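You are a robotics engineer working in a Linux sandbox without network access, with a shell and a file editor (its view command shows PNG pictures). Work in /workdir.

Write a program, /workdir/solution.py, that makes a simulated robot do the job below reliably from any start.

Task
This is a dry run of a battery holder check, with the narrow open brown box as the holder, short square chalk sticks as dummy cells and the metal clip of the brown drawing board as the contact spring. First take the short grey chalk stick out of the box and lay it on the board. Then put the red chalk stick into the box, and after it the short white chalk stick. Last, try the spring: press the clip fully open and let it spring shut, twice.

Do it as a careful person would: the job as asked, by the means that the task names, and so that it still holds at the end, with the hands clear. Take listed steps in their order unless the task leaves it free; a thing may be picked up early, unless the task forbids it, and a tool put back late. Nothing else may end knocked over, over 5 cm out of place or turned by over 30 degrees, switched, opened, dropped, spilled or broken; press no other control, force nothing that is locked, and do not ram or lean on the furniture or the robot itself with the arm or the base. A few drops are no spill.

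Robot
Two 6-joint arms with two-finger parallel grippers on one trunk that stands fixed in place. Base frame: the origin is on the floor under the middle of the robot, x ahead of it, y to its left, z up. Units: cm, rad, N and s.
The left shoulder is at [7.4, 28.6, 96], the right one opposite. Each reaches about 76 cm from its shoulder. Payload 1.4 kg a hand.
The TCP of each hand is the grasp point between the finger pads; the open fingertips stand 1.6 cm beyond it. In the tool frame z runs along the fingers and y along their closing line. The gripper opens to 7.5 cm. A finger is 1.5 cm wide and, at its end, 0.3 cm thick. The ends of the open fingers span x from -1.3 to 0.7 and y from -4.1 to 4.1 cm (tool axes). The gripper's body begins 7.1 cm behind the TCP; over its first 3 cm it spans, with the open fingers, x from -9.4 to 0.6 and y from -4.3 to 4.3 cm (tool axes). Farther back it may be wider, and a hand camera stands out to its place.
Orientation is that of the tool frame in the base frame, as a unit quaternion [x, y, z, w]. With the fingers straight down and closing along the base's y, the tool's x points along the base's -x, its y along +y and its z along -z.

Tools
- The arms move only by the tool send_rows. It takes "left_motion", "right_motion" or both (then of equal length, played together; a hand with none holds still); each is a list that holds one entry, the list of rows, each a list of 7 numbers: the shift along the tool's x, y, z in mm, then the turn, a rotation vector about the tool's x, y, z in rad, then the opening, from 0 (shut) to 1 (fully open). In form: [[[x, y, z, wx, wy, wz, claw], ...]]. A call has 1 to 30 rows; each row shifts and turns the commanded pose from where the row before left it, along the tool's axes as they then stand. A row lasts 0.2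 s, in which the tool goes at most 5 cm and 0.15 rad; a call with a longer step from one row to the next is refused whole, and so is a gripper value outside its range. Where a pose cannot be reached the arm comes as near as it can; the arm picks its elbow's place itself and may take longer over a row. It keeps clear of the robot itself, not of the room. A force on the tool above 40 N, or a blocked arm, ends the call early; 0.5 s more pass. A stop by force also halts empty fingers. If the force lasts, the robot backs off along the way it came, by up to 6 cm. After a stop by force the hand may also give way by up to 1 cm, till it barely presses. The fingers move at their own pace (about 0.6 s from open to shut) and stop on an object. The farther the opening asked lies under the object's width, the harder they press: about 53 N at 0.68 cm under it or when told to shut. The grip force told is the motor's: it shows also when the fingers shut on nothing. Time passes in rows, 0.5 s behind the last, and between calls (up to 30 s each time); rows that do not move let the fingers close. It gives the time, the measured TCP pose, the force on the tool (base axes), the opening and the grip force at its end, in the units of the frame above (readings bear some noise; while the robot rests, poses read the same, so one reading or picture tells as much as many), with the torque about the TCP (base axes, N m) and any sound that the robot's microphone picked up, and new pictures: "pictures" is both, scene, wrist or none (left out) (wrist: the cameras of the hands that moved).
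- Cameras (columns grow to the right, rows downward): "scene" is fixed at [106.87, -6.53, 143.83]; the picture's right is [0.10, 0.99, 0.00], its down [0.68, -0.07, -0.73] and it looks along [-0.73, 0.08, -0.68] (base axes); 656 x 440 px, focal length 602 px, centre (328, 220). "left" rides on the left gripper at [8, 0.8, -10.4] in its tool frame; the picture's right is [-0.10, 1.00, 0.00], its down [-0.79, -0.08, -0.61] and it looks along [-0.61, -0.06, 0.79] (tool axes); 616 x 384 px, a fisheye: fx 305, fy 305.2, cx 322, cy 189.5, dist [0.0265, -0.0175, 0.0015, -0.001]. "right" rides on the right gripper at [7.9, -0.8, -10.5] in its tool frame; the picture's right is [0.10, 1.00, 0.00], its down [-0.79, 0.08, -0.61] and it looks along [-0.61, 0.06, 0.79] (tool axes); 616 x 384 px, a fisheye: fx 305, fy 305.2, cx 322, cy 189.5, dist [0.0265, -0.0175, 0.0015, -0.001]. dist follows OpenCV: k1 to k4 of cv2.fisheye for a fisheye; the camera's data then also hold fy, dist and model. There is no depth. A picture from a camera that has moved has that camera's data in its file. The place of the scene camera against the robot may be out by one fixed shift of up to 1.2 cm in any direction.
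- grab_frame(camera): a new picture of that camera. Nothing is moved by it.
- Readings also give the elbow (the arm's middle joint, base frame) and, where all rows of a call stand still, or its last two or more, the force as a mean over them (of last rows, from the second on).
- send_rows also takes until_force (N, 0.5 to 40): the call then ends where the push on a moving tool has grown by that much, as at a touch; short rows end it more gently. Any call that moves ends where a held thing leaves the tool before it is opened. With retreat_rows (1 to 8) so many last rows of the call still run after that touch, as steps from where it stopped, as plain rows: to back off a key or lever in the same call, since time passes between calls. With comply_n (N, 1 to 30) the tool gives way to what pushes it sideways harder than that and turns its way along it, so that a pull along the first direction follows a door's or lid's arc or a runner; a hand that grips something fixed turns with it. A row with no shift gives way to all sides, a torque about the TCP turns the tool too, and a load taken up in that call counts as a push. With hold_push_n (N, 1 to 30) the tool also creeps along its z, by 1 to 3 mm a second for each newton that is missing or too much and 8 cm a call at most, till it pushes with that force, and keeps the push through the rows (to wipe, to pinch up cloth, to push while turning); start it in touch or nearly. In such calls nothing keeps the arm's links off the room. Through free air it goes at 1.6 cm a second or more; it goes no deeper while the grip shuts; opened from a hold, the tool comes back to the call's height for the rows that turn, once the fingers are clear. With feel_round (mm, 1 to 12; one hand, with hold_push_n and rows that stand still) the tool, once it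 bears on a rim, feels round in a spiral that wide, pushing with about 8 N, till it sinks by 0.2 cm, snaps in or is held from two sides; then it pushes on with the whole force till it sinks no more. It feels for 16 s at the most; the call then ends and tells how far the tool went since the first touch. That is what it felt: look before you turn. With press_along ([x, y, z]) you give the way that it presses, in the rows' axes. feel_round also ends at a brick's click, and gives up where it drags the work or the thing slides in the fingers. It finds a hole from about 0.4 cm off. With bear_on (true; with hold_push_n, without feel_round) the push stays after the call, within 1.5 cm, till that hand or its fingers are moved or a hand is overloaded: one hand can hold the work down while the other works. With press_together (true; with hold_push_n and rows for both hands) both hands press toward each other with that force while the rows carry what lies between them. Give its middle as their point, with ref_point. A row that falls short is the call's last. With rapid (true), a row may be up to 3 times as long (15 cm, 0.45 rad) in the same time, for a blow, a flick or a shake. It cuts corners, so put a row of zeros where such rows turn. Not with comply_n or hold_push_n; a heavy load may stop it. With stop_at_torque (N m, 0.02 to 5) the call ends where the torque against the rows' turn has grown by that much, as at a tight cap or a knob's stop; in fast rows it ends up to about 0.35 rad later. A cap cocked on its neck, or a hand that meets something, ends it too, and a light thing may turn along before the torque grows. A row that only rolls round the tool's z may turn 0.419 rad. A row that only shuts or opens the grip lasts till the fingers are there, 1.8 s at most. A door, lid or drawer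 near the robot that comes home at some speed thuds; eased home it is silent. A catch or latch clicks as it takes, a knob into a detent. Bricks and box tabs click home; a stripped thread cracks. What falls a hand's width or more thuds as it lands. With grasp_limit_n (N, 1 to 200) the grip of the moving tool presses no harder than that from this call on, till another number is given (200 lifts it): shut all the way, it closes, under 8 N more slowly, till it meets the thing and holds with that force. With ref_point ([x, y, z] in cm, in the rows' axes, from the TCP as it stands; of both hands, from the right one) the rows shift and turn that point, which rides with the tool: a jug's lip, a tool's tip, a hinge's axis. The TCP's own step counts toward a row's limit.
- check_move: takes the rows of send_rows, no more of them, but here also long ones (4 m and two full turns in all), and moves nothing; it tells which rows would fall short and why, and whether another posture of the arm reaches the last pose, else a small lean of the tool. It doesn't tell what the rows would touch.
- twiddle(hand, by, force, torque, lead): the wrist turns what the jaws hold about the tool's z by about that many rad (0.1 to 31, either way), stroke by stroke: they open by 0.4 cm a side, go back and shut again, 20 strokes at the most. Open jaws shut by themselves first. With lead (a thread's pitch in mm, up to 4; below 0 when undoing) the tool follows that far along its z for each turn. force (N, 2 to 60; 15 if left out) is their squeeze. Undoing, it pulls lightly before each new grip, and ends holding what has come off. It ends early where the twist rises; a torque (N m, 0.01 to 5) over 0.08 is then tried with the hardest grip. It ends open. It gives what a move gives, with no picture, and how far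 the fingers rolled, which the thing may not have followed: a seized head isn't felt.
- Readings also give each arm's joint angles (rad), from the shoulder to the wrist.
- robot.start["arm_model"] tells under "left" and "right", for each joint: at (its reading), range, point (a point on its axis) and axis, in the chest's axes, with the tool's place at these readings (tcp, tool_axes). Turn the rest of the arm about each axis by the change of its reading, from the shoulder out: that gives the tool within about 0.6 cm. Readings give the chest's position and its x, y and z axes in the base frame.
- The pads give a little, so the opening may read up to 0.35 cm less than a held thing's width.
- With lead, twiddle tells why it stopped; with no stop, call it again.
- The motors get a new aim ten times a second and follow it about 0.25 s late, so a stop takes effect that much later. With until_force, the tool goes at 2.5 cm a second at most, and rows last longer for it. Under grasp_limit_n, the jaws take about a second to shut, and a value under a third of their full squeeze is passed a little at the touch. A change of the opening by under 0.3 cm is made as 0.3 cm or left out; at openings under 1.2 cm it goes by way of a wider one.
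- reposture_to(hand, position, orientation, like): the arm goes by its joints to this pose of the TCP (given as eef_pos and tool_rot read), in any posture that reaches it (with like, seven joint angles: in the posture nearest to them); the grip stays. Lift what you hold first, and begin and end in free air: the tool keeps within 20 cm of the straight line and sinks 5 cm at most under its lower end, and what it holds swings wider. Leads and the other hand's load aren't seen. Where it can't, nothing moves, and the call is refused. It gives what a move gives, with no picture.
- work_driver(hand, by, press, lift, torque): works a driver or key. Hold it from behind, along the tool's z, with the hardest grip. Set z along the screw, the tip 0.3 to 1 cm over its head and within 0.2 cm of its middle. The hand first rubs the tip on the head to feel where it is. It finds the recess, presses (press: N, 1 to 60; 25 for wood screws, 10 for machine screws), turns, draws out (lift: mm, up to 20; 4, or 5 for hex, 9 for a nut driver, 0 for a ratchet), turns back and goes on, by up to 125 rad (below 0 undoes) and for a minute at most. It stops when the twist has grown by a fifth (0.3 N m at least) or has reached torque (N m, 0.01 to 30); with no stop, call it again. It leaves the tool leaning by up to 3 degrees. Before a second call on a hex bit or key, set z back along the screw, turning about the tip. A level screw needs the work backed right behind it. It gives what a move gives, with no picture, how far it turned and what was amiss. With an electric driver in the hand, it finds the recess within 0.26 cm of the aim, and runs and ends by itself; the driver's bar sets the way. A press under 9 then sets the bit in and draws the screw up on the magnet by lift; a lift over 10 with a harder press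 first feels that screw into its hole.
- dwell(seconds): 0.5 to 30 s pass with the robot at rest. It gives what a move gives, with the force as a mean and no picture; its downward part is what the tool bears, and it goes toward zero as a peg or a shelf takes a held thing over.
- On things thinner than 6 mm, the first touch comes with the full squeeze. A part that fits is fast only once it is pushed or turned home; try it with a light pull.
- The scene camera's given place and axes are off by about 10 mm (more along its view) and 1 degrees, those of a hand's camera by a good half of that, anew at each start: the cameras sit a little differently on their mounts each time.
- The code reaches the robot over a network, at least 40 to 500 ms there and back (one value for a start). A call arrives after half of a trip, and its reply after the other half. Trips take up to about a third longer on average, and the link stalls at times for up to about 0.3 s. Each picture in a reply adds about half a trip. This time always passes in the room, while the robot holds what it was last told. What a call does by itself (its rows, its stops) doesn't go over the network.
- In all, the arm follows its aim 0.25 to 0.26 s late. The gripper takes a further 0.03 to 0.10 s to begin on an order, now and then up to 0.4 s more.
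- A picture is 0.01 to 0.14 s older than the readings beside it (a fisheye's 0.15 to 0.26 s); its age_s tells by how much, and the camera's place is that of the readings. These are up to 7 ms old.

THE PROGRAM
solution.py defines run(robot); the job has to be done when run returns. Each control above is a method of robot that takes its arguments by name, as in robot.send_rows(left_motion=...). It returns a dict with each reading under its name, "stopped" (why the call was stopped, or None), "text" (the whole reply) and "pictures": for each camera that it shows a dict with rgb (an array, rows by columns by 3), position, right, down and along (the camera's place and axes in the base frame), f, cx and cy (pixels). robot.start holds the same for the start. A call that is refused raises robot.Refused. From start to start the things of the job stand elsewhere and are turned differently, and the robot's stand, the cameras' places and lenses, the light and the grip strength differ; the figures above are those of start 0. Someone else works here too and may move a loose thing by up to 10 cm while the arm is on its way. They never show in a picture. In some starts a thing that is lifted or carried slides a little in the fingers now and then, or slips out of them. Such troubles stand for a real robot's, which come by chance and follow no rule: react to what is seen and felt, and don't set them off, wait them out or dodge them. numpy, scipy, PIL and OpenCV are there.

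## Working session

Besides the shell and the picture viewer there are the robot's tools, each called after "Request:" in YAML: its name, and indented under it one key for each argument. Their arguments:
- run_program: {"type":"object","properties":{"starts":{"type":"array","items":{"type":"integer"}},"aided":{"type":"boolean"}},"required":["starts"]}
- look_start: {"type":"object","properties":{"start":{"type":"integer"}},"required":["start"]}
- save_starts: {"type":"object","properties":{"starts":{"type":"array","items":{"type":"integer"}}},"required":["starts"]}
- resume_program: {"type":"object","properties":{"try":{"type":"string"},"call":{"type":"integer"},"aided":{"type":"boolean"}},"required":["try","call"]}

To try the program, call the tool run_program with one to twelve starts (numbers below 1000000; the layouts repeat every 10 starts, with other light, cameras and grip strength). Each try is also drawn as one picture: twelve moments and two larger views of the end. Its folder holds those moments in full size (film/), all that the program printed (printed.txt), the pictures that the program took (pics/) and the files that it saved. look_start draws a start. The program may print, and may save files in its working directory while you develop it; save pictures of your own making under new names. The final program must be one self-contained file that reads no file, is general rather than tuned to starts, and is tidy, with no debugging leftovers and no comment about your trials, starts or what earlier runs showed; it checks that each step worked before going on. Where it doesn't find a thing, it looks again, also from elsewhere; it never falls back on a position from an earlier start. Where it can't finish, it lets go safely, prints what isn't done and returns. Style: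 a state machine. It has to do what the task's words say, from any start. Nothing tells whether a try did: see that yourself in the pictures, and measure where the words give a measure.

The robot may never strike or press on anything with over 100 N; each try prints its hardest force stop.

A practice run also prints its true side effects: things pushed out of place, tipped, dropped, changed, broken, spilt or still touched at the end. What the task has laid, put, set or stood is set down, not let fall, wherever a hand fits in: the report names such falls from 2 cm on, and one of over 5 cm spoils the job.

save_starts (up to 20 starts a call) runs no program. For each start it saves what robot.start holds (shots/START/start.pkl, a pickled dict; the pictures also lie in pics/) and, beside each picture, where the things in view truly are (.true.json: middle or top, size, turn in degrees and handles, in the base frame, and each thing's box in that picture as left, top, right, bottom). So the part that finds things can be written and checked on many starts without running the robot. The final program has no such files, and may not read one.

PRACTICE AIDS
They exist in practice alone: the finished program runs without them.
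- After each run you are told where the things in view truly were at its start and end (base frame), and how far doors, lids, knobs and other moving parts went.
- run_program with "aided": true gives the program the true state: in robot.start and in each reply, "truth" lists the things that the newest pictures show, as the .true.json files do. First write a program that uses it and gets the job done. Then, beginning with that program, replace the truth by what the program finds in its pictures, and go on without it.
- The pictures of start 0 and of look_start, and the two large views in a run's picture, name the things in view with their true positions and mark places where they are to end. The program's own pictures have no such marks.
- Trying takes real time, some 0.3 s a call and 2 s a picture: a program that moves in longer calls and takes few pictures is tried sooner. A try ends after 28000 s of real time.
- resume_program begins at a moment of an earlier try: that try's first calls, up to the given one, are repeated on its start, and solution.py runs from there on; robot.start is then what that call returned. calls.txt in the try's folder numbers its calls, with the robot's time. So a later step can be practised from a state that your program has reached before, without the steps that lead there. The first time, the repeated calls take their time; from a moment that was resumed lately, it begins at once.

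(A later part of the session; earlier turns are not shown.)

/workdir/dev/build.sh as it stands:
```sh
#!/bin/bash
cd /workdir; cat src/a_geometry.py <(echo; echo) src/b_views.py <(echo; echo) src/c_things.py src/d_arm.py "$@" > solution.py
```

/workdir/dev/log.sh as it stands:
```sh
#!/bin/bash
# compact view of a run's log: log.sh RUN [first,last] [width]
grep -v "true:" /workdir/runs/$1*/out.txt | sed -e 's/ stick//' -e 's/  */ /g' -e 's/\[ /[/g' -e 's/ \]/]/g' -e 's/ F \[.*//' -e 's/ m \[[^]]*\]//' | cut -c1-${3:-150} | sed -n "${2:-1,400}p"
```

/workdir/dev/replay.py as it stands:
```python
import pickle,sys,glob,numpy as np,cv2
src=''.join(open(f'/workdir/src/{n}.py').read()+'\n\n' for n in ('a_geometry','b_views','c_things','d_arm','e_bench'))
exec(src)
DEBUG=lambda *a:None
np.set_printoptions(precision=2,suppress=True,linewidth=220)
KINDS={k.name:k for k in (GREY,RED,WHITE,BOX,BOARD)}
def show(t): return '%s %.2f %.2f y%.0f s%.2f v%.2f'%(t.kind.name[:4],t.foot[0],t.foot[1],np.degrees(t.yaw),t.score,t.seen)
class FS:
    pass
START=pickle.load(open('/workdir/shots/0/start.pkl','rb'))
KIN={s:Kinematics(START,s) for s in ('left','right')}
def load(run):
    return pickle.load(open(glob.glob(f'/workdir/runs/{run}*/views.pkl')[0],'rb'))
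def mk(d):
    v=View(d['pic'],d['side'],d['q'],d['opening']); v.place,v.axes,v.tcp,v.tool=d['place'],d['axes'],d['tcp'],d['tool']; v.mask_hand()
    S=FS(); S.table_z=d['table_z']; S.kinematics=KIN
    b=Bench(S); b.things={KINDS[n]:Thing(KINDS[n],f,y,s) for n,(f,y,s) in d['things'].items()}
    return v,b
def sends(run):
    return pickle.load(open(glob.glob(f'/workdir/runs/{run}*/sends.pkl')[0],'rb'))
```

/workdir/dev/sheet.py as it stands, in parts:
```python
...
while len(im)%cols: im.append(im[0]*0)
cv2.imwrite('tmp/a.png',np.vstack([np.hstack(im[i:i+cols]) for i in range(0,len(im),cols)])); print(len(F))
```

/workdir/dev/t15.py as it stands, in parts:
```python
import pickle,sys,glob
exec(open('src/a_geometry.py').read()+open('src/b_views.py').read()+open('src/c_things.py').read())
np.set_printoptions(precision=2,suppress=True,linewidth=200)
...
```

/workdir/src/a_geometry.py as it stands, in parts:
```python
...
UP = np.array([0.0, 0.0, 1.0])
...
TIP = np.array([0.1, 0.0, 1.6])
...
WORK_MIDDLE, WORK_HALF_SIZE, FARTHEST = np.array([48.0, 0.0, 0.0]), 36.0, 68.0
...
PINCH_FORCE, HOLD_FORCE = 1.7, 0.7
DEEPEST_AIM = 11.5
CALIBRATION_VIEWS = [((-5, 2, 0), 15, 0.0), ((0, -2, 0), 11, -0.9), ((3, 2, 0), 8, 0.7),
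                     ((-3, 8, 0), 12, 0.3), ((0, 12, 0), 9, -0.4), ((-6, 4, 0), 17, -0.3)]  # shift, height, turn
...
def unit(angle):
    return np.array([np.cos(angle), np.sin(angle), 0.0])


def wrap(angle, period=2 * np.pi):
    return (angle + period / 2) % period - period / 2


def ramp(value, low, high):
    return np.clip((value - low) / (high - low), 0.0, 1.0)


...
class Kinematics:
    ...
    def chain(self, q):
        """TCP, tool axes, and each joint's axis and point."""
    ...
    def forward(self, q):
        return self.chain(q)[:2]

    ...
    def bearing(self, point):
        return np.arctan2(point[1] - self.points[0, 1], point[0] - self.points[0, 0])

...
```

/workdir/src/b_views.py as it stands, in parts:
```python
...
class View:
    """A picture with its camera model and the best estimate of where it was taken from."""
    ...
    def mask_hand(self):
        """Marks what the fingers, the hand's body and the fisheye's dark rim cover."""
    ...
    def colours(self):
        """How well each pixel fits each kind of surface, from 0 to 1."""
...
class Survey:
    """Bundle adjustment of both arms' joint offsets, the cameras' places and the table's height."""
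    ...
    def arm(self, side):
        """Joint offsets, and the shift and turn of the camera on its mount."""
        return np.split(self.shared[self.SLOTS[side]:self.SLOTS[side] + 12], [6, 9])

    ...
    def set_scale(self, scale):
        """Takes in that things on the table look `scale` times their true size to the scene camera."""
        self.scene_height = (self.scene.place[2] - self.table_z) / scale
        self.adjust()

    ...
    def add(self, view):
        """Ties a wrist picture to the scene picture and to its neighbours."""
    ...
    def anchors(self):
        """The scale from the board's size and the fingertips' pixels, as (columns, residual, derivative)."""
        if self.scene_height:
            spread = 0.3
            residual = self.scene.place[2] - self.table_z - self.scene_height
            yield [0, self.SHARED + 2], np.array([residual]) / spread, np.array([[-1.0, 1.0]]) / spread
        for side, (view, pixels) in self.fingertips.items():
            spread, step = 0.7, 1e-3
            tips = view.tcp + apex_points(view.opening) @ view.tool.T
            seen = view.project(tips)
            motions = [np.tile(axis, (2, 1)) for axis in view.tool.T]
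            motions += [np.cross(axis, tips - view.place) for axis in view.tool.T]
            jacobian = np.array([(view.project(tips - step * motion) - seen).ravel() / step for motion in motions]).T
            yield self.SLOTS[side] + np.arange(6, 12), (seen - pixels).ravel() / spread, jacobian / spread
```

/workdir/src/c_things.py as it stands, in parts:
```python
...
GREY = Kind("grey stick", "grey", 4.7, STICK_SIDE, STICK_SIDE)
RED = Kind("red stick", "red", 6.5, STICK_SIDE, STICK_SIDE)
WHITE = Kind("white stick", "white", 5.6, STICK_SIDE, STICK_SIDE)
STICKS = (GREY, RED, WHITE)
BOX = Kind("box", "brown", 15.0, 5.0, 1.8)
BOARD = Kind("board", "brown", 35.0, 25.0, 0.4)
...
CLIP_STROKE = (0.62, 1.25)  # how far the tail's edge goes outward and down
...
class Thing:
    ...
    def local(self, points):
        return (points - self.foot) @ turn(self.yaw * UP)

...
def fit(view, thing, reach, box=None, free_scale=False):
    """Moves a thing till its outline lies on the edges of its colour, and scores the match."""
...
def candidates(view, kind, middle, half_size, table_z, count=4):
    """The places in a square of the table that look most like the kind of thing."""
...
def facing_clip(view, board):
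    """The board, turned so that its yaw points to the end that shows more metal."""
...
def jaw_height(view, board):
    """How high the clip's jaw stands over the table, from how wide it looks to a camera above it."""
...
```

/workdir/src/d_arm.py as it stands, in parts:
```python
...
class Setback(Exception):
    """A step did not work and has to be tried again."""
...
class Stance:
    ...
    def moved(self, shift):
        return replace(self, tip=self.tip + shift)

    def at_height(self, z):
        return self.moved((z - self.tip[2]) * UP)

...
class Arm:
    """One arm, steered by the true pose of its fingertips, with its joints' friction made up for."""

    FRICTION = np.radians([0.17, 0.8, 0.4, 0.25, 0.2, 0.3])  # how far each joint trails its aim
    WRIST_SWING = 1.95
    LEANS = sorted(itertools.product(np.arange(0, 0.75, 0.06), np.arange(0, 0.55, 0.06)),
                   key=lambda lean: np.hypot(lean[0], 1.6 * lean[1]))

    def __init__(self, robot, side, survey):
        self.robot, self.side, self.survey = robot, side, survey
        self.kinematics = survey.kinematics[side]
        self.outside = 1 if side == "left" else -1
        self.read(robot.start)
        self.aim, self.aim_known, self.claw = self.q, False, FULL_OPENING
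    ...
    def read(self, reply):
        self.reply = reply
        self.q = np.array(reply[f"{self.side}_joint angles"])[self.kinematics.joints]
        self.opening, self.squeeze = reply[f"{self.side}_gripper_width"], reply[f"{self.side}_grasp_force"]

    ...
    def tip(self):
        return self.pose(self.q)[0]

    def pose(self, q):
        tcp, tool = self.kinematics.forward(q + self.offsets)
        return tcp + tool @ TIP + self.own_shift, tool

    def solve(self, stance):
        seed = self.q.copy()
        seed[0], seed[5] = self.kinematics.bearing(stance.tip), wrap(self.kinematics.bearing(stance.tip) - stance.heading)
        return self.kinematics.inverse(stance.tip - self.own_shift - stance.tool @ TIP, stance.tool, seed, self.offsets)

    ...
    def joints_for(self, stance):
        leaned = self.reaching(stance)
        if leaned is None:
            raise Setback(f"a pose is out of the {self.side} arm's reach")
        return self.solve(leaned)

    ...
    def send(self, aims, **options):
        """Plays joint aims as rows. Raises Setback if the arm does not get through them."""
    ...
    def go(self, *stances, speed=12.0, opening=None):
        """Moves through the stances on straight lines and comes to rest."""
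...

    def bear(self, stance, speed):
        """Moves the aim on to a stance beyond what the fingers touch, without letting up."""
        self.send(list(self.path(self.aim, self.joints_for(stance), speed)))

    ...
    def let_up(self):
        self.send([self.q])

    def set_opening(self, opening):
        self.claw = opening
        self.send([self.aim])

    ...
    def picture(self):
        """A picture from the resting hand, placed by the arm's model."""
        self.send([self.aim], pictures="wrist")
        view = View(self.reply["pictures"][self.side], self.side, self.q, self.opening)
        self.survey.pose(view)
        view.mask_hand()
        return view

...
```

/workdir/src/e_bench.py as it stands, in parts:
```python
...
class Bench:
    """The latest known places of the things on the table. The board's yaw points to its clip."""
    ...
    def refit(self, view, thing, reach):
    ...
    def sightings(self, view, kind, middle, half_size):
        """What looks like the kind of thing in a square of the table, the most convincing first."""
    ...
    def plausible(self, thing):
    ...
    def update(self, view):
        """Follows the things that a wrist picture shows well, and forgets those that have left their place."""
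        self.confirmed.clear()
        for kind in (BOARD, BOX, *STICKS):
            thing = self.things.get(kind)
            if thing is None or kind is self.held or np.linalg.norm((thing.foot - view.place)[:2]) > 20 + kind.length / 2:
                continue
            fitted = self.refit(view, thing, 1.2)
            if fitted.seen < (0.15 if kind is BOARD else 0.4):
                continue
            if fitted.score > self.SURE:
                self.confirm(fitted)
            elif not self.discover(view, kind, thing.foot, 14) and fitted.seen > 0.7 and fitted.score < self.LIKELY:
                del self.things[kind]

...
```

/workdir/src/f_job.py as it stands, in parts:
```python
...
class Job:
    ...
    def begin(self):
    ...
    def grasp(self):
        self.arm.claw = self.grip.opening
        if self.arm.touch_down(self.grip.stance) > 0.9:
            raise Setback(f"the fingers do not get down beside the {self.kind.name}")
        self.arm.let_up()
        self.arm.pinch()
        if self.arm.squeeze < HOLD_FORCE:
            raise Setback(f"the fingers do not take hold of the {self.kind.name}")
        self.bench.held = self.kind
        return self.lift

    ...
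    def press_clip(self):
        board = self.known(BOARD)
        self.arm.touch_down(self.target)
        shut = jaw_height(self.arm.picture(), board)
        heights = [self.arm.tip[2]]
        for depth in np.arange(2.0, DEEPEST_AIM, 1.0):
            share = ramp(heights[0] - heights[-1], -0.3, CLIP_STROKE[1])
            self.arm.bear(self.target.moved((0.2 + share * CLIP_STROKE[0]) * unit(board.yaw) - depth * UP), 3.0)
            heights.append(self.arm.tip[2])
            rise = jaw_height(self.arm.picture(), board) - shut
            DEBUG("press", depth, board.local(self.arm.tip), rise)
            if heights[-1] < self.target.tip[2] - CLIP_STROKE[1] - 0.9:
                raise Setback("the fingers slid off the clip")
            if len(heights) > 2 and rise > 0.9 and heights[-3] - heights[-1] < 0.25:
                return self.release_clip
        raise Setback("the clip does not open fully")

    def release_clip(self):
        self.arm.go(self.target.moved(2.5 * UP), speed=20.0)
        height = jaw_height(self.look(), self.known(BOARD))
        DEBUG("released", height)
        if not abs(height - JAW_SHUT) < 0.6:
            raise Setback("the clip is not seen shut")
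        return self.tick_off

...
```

```bash
cd /workdir && for r in 016 017 018 019 020 021 022 023 024 025 026 027 028; do echo "== $r: $(tail -3 runs/${r}_start0/solution.py | tr '\n' ' ' | cut -c1-260)"; head -c 900 runs/${r}_start0/printed.txt | cut -c1-230 | head -5; done
```

```text
== 016:             r=robot.send_rows(left_motion=[[[0,0,0.1*(-1)**i,0,0,0,1]]])             out.append((round(r['time_s']-t['time_s'],2),r['right_gripper_width'],r['right_grasp_force']))         print(lim,t['right_gripper_width'],b*7.5,out) 
['stopped', 'text', 'every row is in reach', 'pictures'] every row is in reach
['stopped', 'text', 'taken', 'pictures']
200 7.49 0.0 [(1.4, 0.0, 36.7), (2.4, 0.0, 36.6), (3.4, 0.0, 36.2), (4.4, 0.0, 36.7)]
200 2.81 0.0 [(1.2, 0.0, 40.6), (2.2, 0.0, 40.7), (3.2, 0.0, 41.4), (4.2, 0.0, 40.8)]
200 2.81 0.44999999999999996 [(1.2, 0.4, 0.1), (2.3, 0.4, 0.2), (3.3, 0.4, 0.0), (4.4, 0.4, 0.1)]
== 017:         for k in range(2): seq('b',[1.5,1.2,0.9,0.85,0.8,0.75,0.7,0.65,0.6,0.55,0.5,0.45,0.4],grasp_limit_n=lim)         for k in range(2): seq('c',[0.9,0.55,0.9,0.55,0.9,0.5,0.9,0.5,0.7,0.35],grasp_limit_n=lim)     print(r['text']) 
a [((1.77, 1.46, 1.15, 0.84, 0.84, 0.53, 0.53), 2.8, 0.54, 0.1), (0.53, 1.0, 0.54, 0.0), (0.53, 1.0, 0.54, 0.0)]
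a [((1.77, 1.46, 1.15, 0.84, 0.84, 0.53, 0.53), 2.8, 0.47, 0.1), (0.53, 1.0, 0.47, 0.0), (0.53, 1.0, 0.47, 0.1)]
a [((1.77, 1.46, 1.15, 0.84, 0.84, 0.53, 0.53), 2.4, 0.54, 0.1), (0.53, 1.0, 0.54, 0.1), (0.53, 1.0, 0.54, 0.1)]
b [(1.5, 1.2, 1.55, 0.0), (1.2, 1.5, 1.22, 0.1), (0.9, 1.5, 0.9, 0.1), (0.85, 1.0, 0.9, 0.0), (0.8, 1.0, 0.9, 0.1), (0.75, 1.0, 0.9, 0.1), (0.7, 1.2, 0.72, 0.1), (0.65, 1.0, 0.72, 0.1), (0.6, 1.0, 0.72, 0.0), (0.55, 1.0, 0.72, 0.0
b [(1.5, 1.2, 1.55, 0.1), (1.2, 1.5, 1.22, 0.1), (0.9, 1.5, 0.86, 0.0), (0.85, 1.2, 0.86, 0.1), (0.8, 1.0, 0.86, 0.0), (0.75, 1.0, 0.86, 0.1), (0.7, 1.4, 0.76, 0.1), (0.65, 1.0, 0.76, 0.0), (0.6, 1.0, 0.76, 0.1), (0.55, 1.6, 0.5, 
== 018:         if 'crash' in r['text'] or r['right_gripper_width']<0.3: print('BROKE',i,r['stopped']); break     print(out[-12:])     a=np.array(out); print(len(a),np.unique(a[:,2],return_counts=True),np.percentile(a[:,3],[0,10,50,90,100]),r['right_eef_pos'],r['right
BROKE 1 None
[(1.69, 1.6, 0.65, 3.7), (2.34, 2.2, 0.0, 3.8)]
2 (array([0.  , 0.65]), array([1, 1])) [3.7  3.71 3.75 3.79 3.8 ] [43.73, -15.32, 77.6] [3.0, 1.1, -0.4]
== 019:         for o in (2.0,1.5,1.1,0.8):             r=robot.send_rows(right_motion=[[[0,0,0,0,0,0,o/7.5]]],pictures='wrist')             print('  ',o,r['right_gripper_width'],r['right_grasp_force'],r['right_eef_pos'],tr(r)) 
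0 [{'centre': [43.8, -15.2, 76.3], 'size': [6.5, 0.6, 0.6], 'yaw': -47.0, 'tilt': 0}]
   2.0 1.98 0.0 [43.73, -15.37, 77.6] [{'centre': [43.8, -15.2, 76.3], 'size': [6.5, 0.6, 0.6], 'yaw': -47.0, 'tilt': 0}]
   1.5 1.37 0.0 [43.73, -15.36, 77.6] [{'centre': [43.8, -15.2, 76.3], 'size': [6.5, 0.6, 0.6], 'yaw': -47.0, 'tilt': 0}]
   1.1 1.08 0.0 [43.73, -15.35, 77.59] [{'centre': [43.8, -15.2, 76.3], 'size': [6.5, 0.6, 0.6], 'yaw': -47.0, 'tilt': 0}]
   0.8 0.83 0.0 [43.74, -15.35, 77.6] [{'centre': [43.7, -15.3, 76.3], 'size': [6.5, 0.6, 0.6], 'yaw': -47.0, 'tilt': 0}]
== 020:         out.append((r['right_gripper_width'],r['right_grasp_force']))         if 'crash' in r['text']: print('BROKE',ask,i,r['stopped'],out); return       a=np.array(out); print(ask,np.sort(a[:,0])[::-3],np.sort(a[:,1])[::-1][:14]) 
0.68 [0.76 0.76 0.72 0.72 0.68 0.68 0.68 0.65 0.65 0.65] [2.7 2.  1.9 1.8 1.3 1.3 0.7 0.6 0.5 0.5 0.2 0.1 0.1 0.1]
0.64 [0.72 0.72 0.68 0.68 0.68 0.65 0.65 0.65 0.65 0.65] [4.4 4.1 4.1 3.6 2.7 2.4 2.4 2.1 2.  0.7 0.5 0.4 0.1 0.1]
BROKE 0.6 25 None [(0.65, 3.5), (0.68, 0.1), (0.65, 5.5), (0.65, 0.1), (0.61, 6.7), (0.65, 0.3), (0.68, 0.0), (0.65, 2.4), (0.68, 0.0), (0.65, 4.4), (0.68, 0.9), (0.65, 4.9), (0.65, 0.0), (0.65, 5.8), (0.65, 0.1), (0.61, 6.6), (0.
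== 021:         r=robot.send_rows(right_motion=[[[0,0,0,0,0,0,2.8/7.5]]],**({'pictures':'wrist'} if i==9 else {}))         w.append(r['right_gripper_width'])       print(min(w),max(w),r['right_eef_pos'][:2],tr(r)) 
[44.98, -14.48, 77.77] [[43.8, -15.2]]
2.77 2.77 [45.0, -14.48] [[44.1, -14.9]]
2.77 2.77 [45.0, -14.47] [[44.1, -14.9]]
2.77 2.77 [45.0, -14.46] [[44.1, -14.9]]
2.77 2.77 [45.0, -14.46] [[44.1, -14.9]]
== 022:         t=robot.send_rows(right_motion=[[[0,0,0,0,0,0,(tgt+step)/7.5]]],grasp_limit_n=lim)         r=robot.send_rows(right_motion=[[[0,0,0,0,0,0,tgt/7.5]]*3],pictures='wrist')         print(tgt,step,lim,t['right_gripper_width'],r['right_gripper_width'],r['righ
[45.8, -13.69, 77.85] (269.3, 14.8)
5.6 0.6 7 6.34 5.72 [45.77, -13.56, 77.81] (267.5, 14.5)
5.2 0.6 7 5.72 5.33 [45.76, -13.56, 77.77] (272.9, 14.8)
4.8 0.32 200 5.0 4.72 [45.74, -13.57, 77.78] (278.9, 14.4)
4.4 0.32 200 4.72 4.43 [45.75, -13.56, 77.78] (280.5, 14.3)
== 023: def run(robot):     M=(0,7)     harness(robot,[('red',[(0.6,0,0,M),(0.3,0,0,M),(0,0,0.25,M),(0,0,0,M)]),('white',[(0,0,-2.0,M),(0,0.2,0,M),(0.45,0,0,M),(0,0,0,M)]),('grey',[(0.5,0,0,M),(0.25,0,0,M),(0,0,0,M)])]) 
red (0.6, 0, 0, (0, 7)) BROKE at 0 w [0. 0. 0.] F [0. 0. 0.] z 76.34 76.39 [-0.6, 0.4, -0.4]
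white (0, 0, -2.0, (0, 7)) BROKE at 12 w [0.61 0.61 0.61] F [5.7 7.6 8.6] z 75.99 76.10 [1.5, -0.6, 1.0]
grey (0.5, 0, 0, (0, 7)) BROKE at 8 w [0.   0.58 0.58] F [0.1 8.5 9.8] z 77.04 77.50 [6.7, 6.7, -0.9]
== 024:         r=robot.send_rows(right_motion=[[[0,0,0.02*(i%2),0,0,0,1.3/7.5]]],pictures='wrist')         out.append((sgn,i%2,round(r['time_s']-t['time_s'],1),t['right_gripper_width'],r['right_gripper_width'],col(r)))     np.save('w.npy',np.array(out)) 
== 025:     harness(robot,[('red',[(0,120,free,(1.0,0.62)),(0,60,free,(1.0,0.55)),(0,60,free,(0.85,0.5))]),                    ('white',[(0,50,pressed,(1.0,0.55,3.5)),(0,50,pressed,(1.0,0.48,3.5))]),                    ('grey',[(0.4,100,free,(0.9,0.58)),(0.4,60,free,(
Traceback (most recent call last):
== 026:     harness(robot,[('red',[(0,120,free,(1.0,0.62)),(0,60,free,(1.0,0.55)),(0,60,free,(0.85,0.5))]),                    ('white',[(0,50,pressed,(1.0,0.55,3.5)),(0,50,pressed,(1.0,0.48,3.5))]),                    ('grey',[(0.4,100,free,(0.9,0.58)),(0.4,60,free,(
red 0 free (1.0, 0.62) ok 120 touches 42 F [0.  0.1 0.1 1.2 3.3 6. ] z 75.97 76.01 [(0.68, 0.0, 1.01, 1.5), (0.65, 3.5, 1.01, 1.6), (0.65, 1.8, 1.04, 1.4)]
red 0 free (1.0, 0.55) BROKE at 2 touches 1 F [0.8 2.4 3.8 5.4 6.8 7.6] z 75.88 76.04 [(0.61, 7.6, 0.86, 1.2), (0.61, 0.1, 1.01, 1.9)]
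white 0 pressed (1.0, 0.55, 3.5) BROKE at 1 touches 1 F [6. 6. 6. 6. 6. 6.] z 75.98 75.89 [(0.0, 6.0, 'closing', 11.8, 1.6)]
grey 0.4 free (0.9, 0.58) ok 100 touches 64 F [ 0.   0.1  4.3  5.7 44.  46. ] z 76.87 76.99 [(0.54, 46.0, 0.94, 1.6), (0.61, 5.4, 0.86, 1.4), (0.65, 0.1, 0.83, 1.6)]
grey 0.4 free (0.8, 0.48) BROKE at 1 touches 0 F [0.1 0.1 0.1 0.1 0.1 0.1] z 76.89 77.02 [(0.4, 0.1)]
== 027:     harness(robot,[('red',[(0,12,carry,(1.2,0.62)),(0,80,free,(1.4,0.61))]),                    ('white',[(0,150,free,(1.2,0.62)),(0,8,carry,(1.2,0.62))]),                    ('grey',[(0.4,150,free,(1.2,0.62)),(0.4,8,carry,(1.2,0.62))])]) 
red 0 carry (1.2, 0.62) ok 12 touches 12 F [1.9 2.9 4.1 4.9 5.1 5.7] z 75.97 76.00 [(0.65, 4.6, 1, 4.6, 4.4, 4.5), (0.65, 2.5), (0.65, 5.0, 1, 4.8, 5.5, 4.2)]
red 0 free (1.4, 0.61) ok 80 touches 36 F [0.  0.1 0.2 3.4 5.4 5.9] z 75.94 76.00 [(0.65, 3.7, 1.37, 1.2), (0.68, 0.1, 1.44, 1.1), (0.65, 5.1, 1.37, 1.2)]
white 0 free (1.2, 0.62) ok 150 touches 52 F [0.  0.1 0.1 2.1 4.3 6. ] z 75.97 76.30 [(0.65, 3.9, 1.19, 1.1), (0.68, 0.0, 1.22, 1.0), (0.65, 4.5, 1.15, 1.2)]
white 0 carry (1.2, 0.62) ok 8 touches 8 F [2.4 3.1 4.1 4.5 4.9 5.1] z 75.98 76.19 [(0.65, 2.0, 4, 2.6, 2.2, 1.9), (0.65, 4.0, 1, 3.7, 3.8, 3.7), (0.65, 5.1, 1, 5.5, 5.0, 4.5)]
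grey 0.4 free (1.2, 0.62) ok 150 touches 49 F [0.  0.1 0.2 1.9 3.8 5.5] z 77.00 77.02 [(0.65, 0.7, 1.22, 5.8), (0.68, 0.1, 1.26, 1.2), (0.65, 2.6, 1.19, 1.2)]
== 028:     return k,f0,f1,f2 def run(robot):     harness(robot,[('red',[(0,12,carry,(1.2,0.62))])]) 
red 0 carry (1.2, 0.62) ok 12 touches 12 F [2.1 3.4 3.8 4.4 5.3 5.9] z 75.92 75.97 [(0.65, 1.6, 2, 1.8, 1.6, 1.7), (0.65, 4.5, 1, 4.1, 3.5, 4.1), (0.65, 3.4, 4, 3.2, 3.3, 3.1)]
```

```bash
cd /workdir && cat > tmp/t.py <<'EOF'
exec(open('dev/replay.py').read())
import matplotlib; matplotlib.use('Agg'); import matplotlib.pyplot as plt
fig,ax=plt.subplots(2,3,figsize=(13,7))
for run,c in (('030_start1','r'),('030_start3','g'),('030_start4','b')):
  for side,m in (('left','x'),('right','.')):
    X=[];Y=[]
    for s in sends(run):
        if s['side']!=side: continue
        tcp,tool,axes,pts=KIN[side].chain(s['q'])
        tau=np.cross(axes,tcp-pts)@np.array(s['F'])/100+axes@np.array(s['M'])
        X.append(s['aim']-s['q']); Y.append(-tau)
    X,Y=np.array(X),np.array(Y)
    for j in range(6): ax.flat[j].plot(np.degrees(X[:,j]),Y[:,j],c+m,ms=4)
    print(run,side,[ '%.1f/%.2f'%tuple(np.polyfit(X[:,j],Y[:,j],1)) for j in range(6)])
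for a in ax.flat: a.grid()
plt.tight_layout(); plt.savefig('tmp/a.png',dpi=80)
EOF
python tmp/t.py
```

```text
Traceback (most recent call last):
  File "/workdir/tmp/t.py", line 2, in <module>
    import matplotlib; matplotlib.use('Agg'); import matplotlib.pyplot as plt
    ^^^^^^^^^^^^^^^^^
ModuleNotFoundError: No module named 'matplotlib'
```

View /workdir/tmp/a.png

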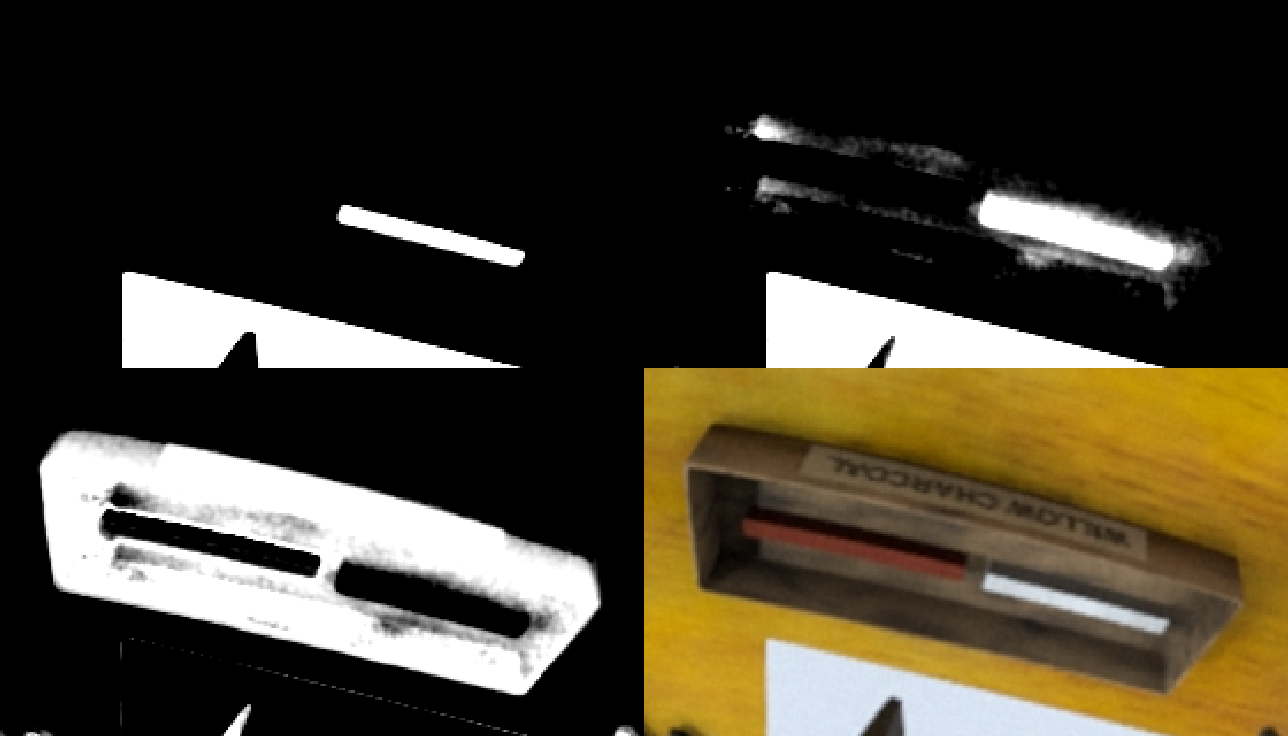

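```bash
cd /workdir && cat > tmp/t.py <<'EOF'
exec(open('dev/replay.py').read())
im=np.full((500,900,3),255,np.uint8); R=[6,6,6,2.5,1,0.5]
for j in range(6):
    ox,oy=150+300*(j%3),125+250*(j//3); cv2.line(im,(ox-140,oy),(ox+140,oy),(200,)*3); cv2.line(im,(ox,oy-120),(ox,oy+120),(200,)*3); cv2.putText(im,'j%d +-7deg +-%.1fNm'%(j,R[j]*2),(ox-140,oy-105),0,0.45,(0,0,0))
for run,c in (('030_start1',(0,0,255)),('030_start3',(0,160,0)),('030_start4',(255,0,0))):
  for side in ('left','right'):
    X=[];Y=[]
    for s in sends(run):
        if s['side']!=side: continue
        tcp,tool,axes,pts=KIN[side].chain(s['q'])
        tau=np.cross(axes,tcp-pts)@np.array(s['F'])/100+axes@np.array(s['M'])
        X.append(s['aim']-s['q']); Y.append(-tau)
    X,Y=np.array(X),np.array(Y)
    for j in range(6):
        for x,y in zip(np.degrees(X[:,j]),Y[:,j]): cv2.circle(im,(int(150+300*(j%3)+20*x),int(125+250*(j//3)-60*y/R[j])),2 if side=='left' else 1,c,1)
    print(run,side,[ '%.1f/%.2f'%tuple(np.polyfit(X[:,j],Y[:,j],1)) for j in range(6)])
cv2.imwrite('tmp/a.png',im)
EOF
python tmp/t.py
```

```text
030_start1 left ['46.0/-0.04', '63.1/0.87', '63.9/0.95', '16.9/0.56', '4.3/-0.05', '4.3/0.01']
030_start1 right ['35.2/0.00', '39.7/0.10', '24.6/0.35', '19.8/0.13', '-0.5/0.01', '4.3/-0.01']
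030_start3 left ['55.0/0.19', '77.4/-0.05', '71.9/0.38', '7.7/-0.04', '18.7/-0.02', '8.5/0.00']
030_start3 right ['45.7/-0.01', '21.1/0.13', '44.2/0.38', '-15.9/0.06', '1.7/0.01', '2.0/-0.00']
030_start4 left ['41.8/0.04', '-14.0/-0.08', '88.8/0.21', '-67.8/0.24', '-10.9/-0.01', '5.3/-0.05']
030_start4 right ['23.3/0.06', '34.8/0.12', '67.8/0.10', '-7.9/-0.13', '2.8/-0.03', '6.9/0.01']
```

View /workdir/tmp/a.png

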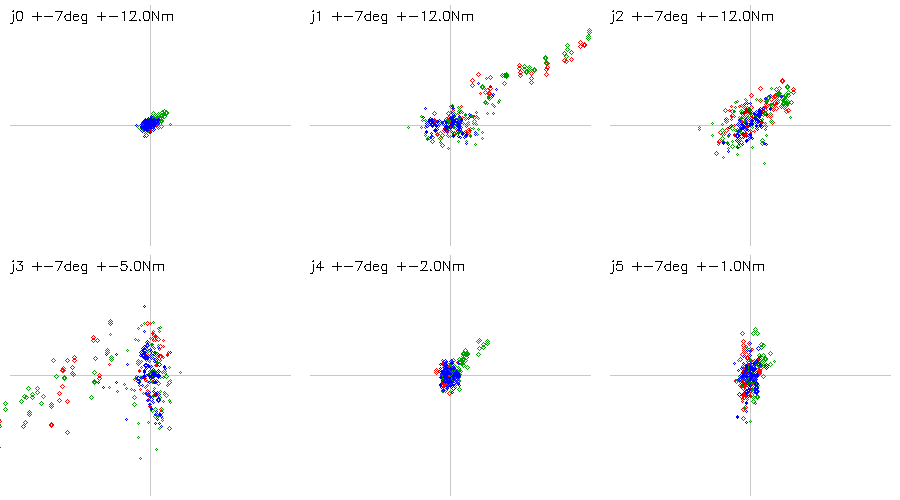

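```bash
cd /workdir && python - <<'EOF'
p='src/d_arm.py'; s=open(p).read()
s=s.replace("""        seed = self.q.copy()
        seed[0], seed[5] = self.kinematics.bearing(stance.tip), wrap(self.kinematics.bearing(stance.tip) - stance.heading)
""","""        seed, bearing = self.q.copy(), self.kinematics.bearing(stance.tip)
        seed[[0, 5]] = self.kinematics.axes[0, 2] * np.array([bearing, wrap(bearing - stance.heading)])
""")
s=s.replace("""    WRIST_SWING = 1.95
""","""    STIFFNESS = np.array([8000, 8000, 8000, 1000, 1000, 1000])  # N cm for each rad
    WRIST_SWING = 1.95
""")
a=s.index("    def bear(self"); b=s.index("    def set_opening")
s=s[:a]+'''    def bear(self, stance, force):
        """Aims at a stance, and beyond it by as much as makes the fingertips push straight down with the force."""
        q = self.joints_for(stance)
        tcp, tool, axes, points = self.kinematics.chain(q + self.offsets)
        torques = np.cross(axes, tcp + tool @ TIP - points) @ (-force * UP)
        self.send(list(np.linspace(self.aim, q + torques / self.STIFFNESS, 4)[1:]))

    def touch_down(self, stance):
        """Lowers the fingertips till they bear lightly on what is under them. Returns how far above the stance."""
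        self.go(stance.moved(0.8 * UP), stance.moved(-0.2 * UP), speed=4.0)
        for _ in range(3):
            z = min(self.tip[2], stance.tip[2])
            self.bear(stance.at_height(z), TOUCH_FORCE)
            if self.tip[2] > z - 0.45:
                break
        return self.tip[2] - stance.tip[2]

'''+s[b:]
open(p,'w').write(s)

p='src/a_geometry.py'; s=open(p).read()
s=s.replace("DEEPEST_AIM = 11.5\n","TOUCH_FORCE = 4.5\nPRESS_FORCES = np.arange(8.0, 37.0, 3.0)\n")
open(p,'w').write(s)

p='src/f_job.py'; s=open(p).read()
s=s.replace("        self.arm.let_up()\n","")
a=s.index("        shut = jaw_height(self.arm.picture(), board)"); b=s.index("    def release_clip")
s=s[:a]+'''        shut, rise, sunk = jaw_height(self.arm.picture(), board), 0.0, [0.0]
        top = self.target.at_height(self.arm.tip[2])
        for force in PRESS_FORCES:
            outward = CLIP_STROKE[0] * ramp(sunk[-1], -0.3, CLIP_STROKE[1])
            self.arm.bear(top.moved(outward * unit(board.yaw) - sunk[-1] * UP), force)
            sunk.append(top.tip[2] - self.arm.tip[2])
            rise = max(rise, jaw_height(self.arm.picture(), board) - shut)
            DEBUG("press", force, board.local(self.arm.tip), rise, self.arm.reply["left_force"])
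            if sunk[-1] > CLIP_STROKE[1] + 0.9:
                raise Setback("the fingers slid off the clip")
            if rise > 0.8 and len(sunk) > 2 and sunk[-1] - sunk[-3] < 0.25:
                return self.release_clip
        raise Setback("the clip does not open fully")

'''+s[b:]
open(p,'w').write(s)

p='src/b_views.py'; s=open(p).read()
s=s.replace('''        """The scale from the board's size and the fingertips' pixels, as (columns, residual, derivative)."""
''','''        """The board's size, the hands' read places and the fingertips' pixels, as (columns, residual, derivative)."""
        for view in {view.side: view for view in self.views[:0:-1]}.values():
            spread, kinematics = TCP_SPREAD, self.kinematics[view.side]
            tcp, _, axes, points = kinematics.chain(view.q + self.arm(view.side)[0])
            residual, jacobian = tcp - kinematics.forward(view.q)[0], np.cross(axes, tcp - points).T
            yield self.SLOTS[view.side] + np.arange(6), residual / spread, jacobian / spread
''')
open(p,'w').write(s)
p='src/e_bench.py'; s=open(p).read()
s=s.replace("(0.15 if kind is BOARD else 0.4)","(0.4 if kind in STICKS else 0.15)")
open(p,'w').write(s)
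EOF
cat >> dev/replay.py <<'EOF'
import json
from PIL import Image
NM={'willow charcoal box':BOX,'grey pastel stick':GREY,'sanguine pastel stick':RED,'white pastel stick':WHITE}
def scene_pic(run,i=1):
    f=sorted(glob.glob(f'/workdir/runs/{run}*/pics/*_scene.png'))[i]; d=json.load(open(f[:-3]+'json')); d['rgb']=np.array(Image.open(f).convert('RGB'))
    if 'f' not in d: print(d.keys())
    return d
EOF
cat > tmp/t.py <<'EOF'
exec(open('dev/replay.py').read())
run,TCP_SPREAD=sys.argv[1],float(sys.argv[2])
S=Survey(KIN); S.begin(View(scene_pic(run))); b=Bench(S); E=[];O=[]
for i,d in enumerate(load(run)):
    v=View(d['pic'],d['side'],d['q'],d['opening']); S.pose(v); v.mask_hand(); S.add(v)
    if i<3:
        bs=b.sightings(S.scene,BOARD,WORK_MIDDLE,WORK_HALF_SIZE+17); S.set_scale(fit(S.scene,bs[0],1.0,free_scale=True).scale)
    for t in d['truth']:
        if t['name'] in NM and NM[t['name']].name==d['held']: E.append(np.array(t['centre'])-[0,0,.32]-(v.tcp+v.tool@TIP)+[0,0,S.table_z-76])
    O.append(S.table_z)
own=np.array([v.own for v in S.views[1:]])
print(run,TCP_SPREAD,'err',np.mean(E,0),np.std(E,0),'tz',np.array(O)[[2,5,10,-1]],'own',np.std(own[:,:3]).round(3),np.degrees(S.arm('right')[0]).round(1),np.degrees(S.arm('left')[0]).round(1))
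EOF
nproc; for r in 029 030_start1 030_start3 030_start4; do for s in 100 0.5; do OMP_NUM_THREADS=1 python tmp/t.py $r $s & done; done | sort; wait
```

```text
2
029 0.5 err [-0.23 -0.03 -0.23] [0.12 0.18 0.24] tz [75.78 75.8  76.1  76.19] own 0.065 [-0.5  0.3 -0.7  0.3 -0.2 -1.3] [-0.3 -0.1  0.2 -0.1 -0.8  1. ]
029 100.0 err [-0.25  0.02 -0.23] [0.1  0.19 0.24] tz [75.51 75.78 76.12 76.2 ] own 0.066 [-0.5  0.2 -0.7  0.4 -0.2 -1.3] [-0.3  0.  -0.1 -0.  -0.8  1. ]
030_start1 0.5 err [-2.54  0.1  -0.22] [0.34 0.13 0.17] tz [76.05 76.27 76.14 76.34] own 0.08 [ 2.9  0.4 -2.3 -3.6  0.5 -2.3] [-3.6  0.8 -1.7  3.  -1.6 -3.9]
030_start1 100.0 err [-2.72  0.18 -0.22] [0.29 0.12 0.17] tz [76.27 76.74 76.1  76.32] own 0.076 [ 3.1  0.8 -2.9 -3.5  0.4 -2.2] [-3.8  0.5 -1.2  2.8 -1.6 -3.9]
030_start3 0.5 err [-0.58 -0.25 -0.23] [0.2  0.08 0.16] tz [75.99 75.96 75.98 76.02] own 0.057 [ 1.  -0.2  0.3 -1.8  1.4 -1.9] [-0.4  0.3 -0.4  0.8  0.4  1.4]
030_start3 100.0 err [-0.6  -0.36 -0.23] [0.2  0.09 0.16] tz [76.02 75.93 75.94 75.97] own 0.056 [ 1.1 -0.1  0.1 -1.8  1.4 -1.9] [-0.5  0.3 -0.2  0.7  0.4  1.3]Traceback (most recent call last):
  File "/workdir/tmp/t.py", line 7, in <module>
    bs=b.sightings(S.scene,BOARD,WORK_MIDDLE,WORK_HALF_SIZE+17); S.set_scale(fit(S.scene,bs[0],1.0,free_scale=True).scale)
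                                                                                         ~~^^^
IndexError: list index out of range
Traceback (most recent call last):
  File "/workdir/tmp/t.py", line 7, in <module>
    bs=b.sightings(S.scene,BOARD,WORK_MIDDLE,WORK_HALF_SIZE+17); S.set_scale(fit(S.scene,bs[0],1.0,free_scale=True).scale)
                                                                                         ~~^^^
IndexError: list index out of range
```

```bash
cd /workdir && dev/log.sh 030_start4 1,9 200; cat > tmp/t2.py <<'EOF'
exec(open('dev/replay.py').read())
S=Survey(KIN); S.begin(View(scene_pic('030_start4'))); b=Bench(S); v=S.scene
for g in candidates(v,BOARD,WORK_MIDDLE,WORK_HALF_SIZE+17,76): print(show(g),show(b.refit(v,g,1.5)))
cv2.imwrite('tmp/a.png',np.hstack([v.rgb[...,::-1],cv2.cvtColor(np.uint8(255*v.colours['brown']),cv2.COLOR_GRAY2BGR)]))
EOF
python tmp/t2.py
```

```text
begin None t0 tip [27.89 -44.4 21.99] w 7.5 0.1 hpr [0. 0. 0.]
 look#0 t10 [34.16 -20.87 13.91] err [0.23 0.63 -0.57] tz 76.52 | boar 40.2 17.7 y91 s0.91 v0.78 | box 52.7 -12.7 y91 s0.97 v1.00
 look#1 t15 [43.18 -19.69 11.22] err [-0.1 0.23 -0.03] tz 76.27 | boar 40.2 17.7 y91 s0.91 v0.78 | box 53.1 -13.4 y88 s0.98 v0.77
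 look#2 t21 [44.64 -18.73 8.23] err [-0.15 -0.4 0.18] tz 76.22 | boar 40.2 17.7 y91 s0.91 v0.78 | box 53.0 -13.7 y91 s0.99 v0.82
choose_step None t21 tip [44.64 -18.73 8.23] w 7.5 0.0 hpr [-26.26 0. 0.]
find_stick grey t21 tip [44.64 -18.73 8.23] w 7.5 0.0 hpr [-26.26 0. 0.]
 look#3 t34 [36.49 11.41 17.36] err [-0.1 0.08 -0.08] tz 76.27 | box 52.8 -13.7 y89 s0.99 v1.00 | grey 52.8 -13.8 y-0 s0.95 v0.78 | red 32.9 -5.4 y90 s0.74 v1.00 | whit 38.0 -9.0 y65 s0.98 v1.00
 look#4 t39 [43.25 10.48 17.22] err [0. 0.07 -0.38] tz 76.17 | box 52.8 -13.7 y89 s0.99 v1.00 | grey 52.8 -13.8 y-0 s0.95 v0.78 | red 32.9 -5.4 y90 s0.74 v1.00 | whit 38.0 -9.0 y65 s0.98 v1.00
 look#5 t46 [33.73 17.38 17.6] err [-0.04 -0.04 0.1] tz 76.17 | box 52.8 -13.7 y89 s0.99 v1.00 | grey 52.8 -13.8 y-0 s0.95 v0.78 | red 32.9 -5.4 y90 s0.74 v1.00 | whit 38.0 -9.0 y65 s0.98 v1.00
boar 40.00 18.00 y90 s0.00 v0.00 boar 40.16 17.72 y91 s0.91 v0.78
boar 41.00 0.00 y96 s0.00 v0.00 boar 40.57 -0.05 y92 s0.12 v0.78
```

View /workdir/tmp/a.png

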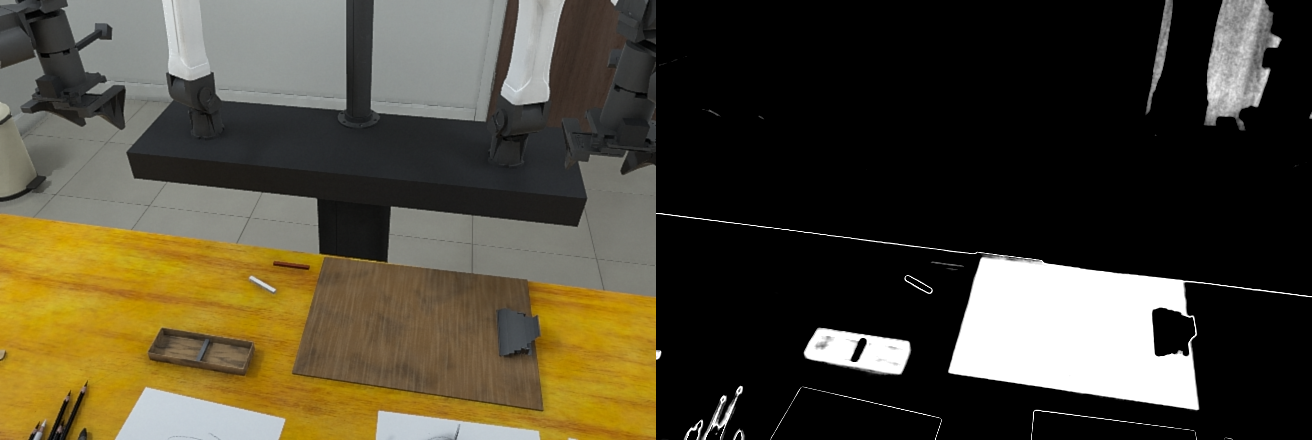

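```bash
cd /workdir && cat > tmp/t2.py <<'EOF'
exec(open('dev/replay.py').read())
TCP_SPREAD=0.5
S=Survey(KIN); S.begin(View(scene_pic('030_start4'))); b=Bench(S); sc=S.scene
for i,d in enumerate(load('030_start4')[:4]):
    v=View(d['pic'],d['side'],d['q'],d['opening']); S.pose(v); v.mask_hand(); S.add(v)
    print(i,S.table_z,sc.own)
    for hs in (WORK_HALF_SIZE,WORK_HALF_SIZE+17.5):
      for g in list(candidates(sc,BOARD,WORK_MIDDLE,hs,S.table_z))[:1]:
        t=b.refit(sc,g,1.5); print('   ',show(g),show(t),show(facing_clip(sc,t)),b.plausible(t),fit(sc,t,1.0,free_scale=True).scale)
EOF
python tmp/t2.py
```

```text
0 76.58248414364053 [-0.95  0.03  0.25 -0.02 -0.01  0.  ]
    boar 40.00 15.00 y96 s0.00 v0.00 boar 40.31 15.68 y91 s0.32 v0.78 boar 40.31 15.68 y91 s0.32 v0.78 True 0.9576101053769209
    boar 40.50 16.50 y90 s0.00 v0.00 boar 40.31 16.66 y91 s0.32 v0.78 boar 40.31 16.66 y91 s0.32 v0.78 True 0.9588690063843275
1 76.23763467309492 [ 0.47  0.42  0.63 -0.02 -0.01 -0.01]
    boar 41.00 17.00 y90 s0.00 v0.00 boar 41.13 16.94 y89 s0.63 v0.78 boar 41.13 16.94 y89 s0.63 v0.78 True 0.9709198885267047
    boar 41.50 16.50 y90 s0.00 v0.00 boar 41.18 16.96 y89 s0.66 v0.78 boar 41.18 16.96 y89 s0.66 v0.78 True 0.9709878094534814
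2 76.31442520178067 [ 0.09  0.29  0.52 -0.02 -0.01 -0.01]
    boar 41.00 17.00 y90 s0.00 v0.00 boar 40.85 16.70 y90 s0.51 v0.78 boar 40.85 16.70 y90 s0.51 v0.78 True 0.9673692281061538
    boar 41.50 16.50 y90 s0.00 v0.00 boar 40.86 16.51 y90 s0.44 v0.78 boar 40.86 16.51 y90 s0.44 v0.78 True 0.967641996058652
3 76.36045796770622 [ 0.13  0.29  0.6  -0.02 -0.01 -0.01]
    boar 41.00 17.00 y90 s0.00 v0.00 boar 40.90 16.81 y90 s0.52 v0.78 boar 40.90 16.81 y90 s0.52 v0.78 True 0.9677122427226786
    boar 41.50 16.50 y90 s0.00 v0.00 boar 40.89 16.80 y90 s0.51 v0.78 boar 40.89 16.80 y90 s0.51 v0.78 True 0.9678115284776064
```

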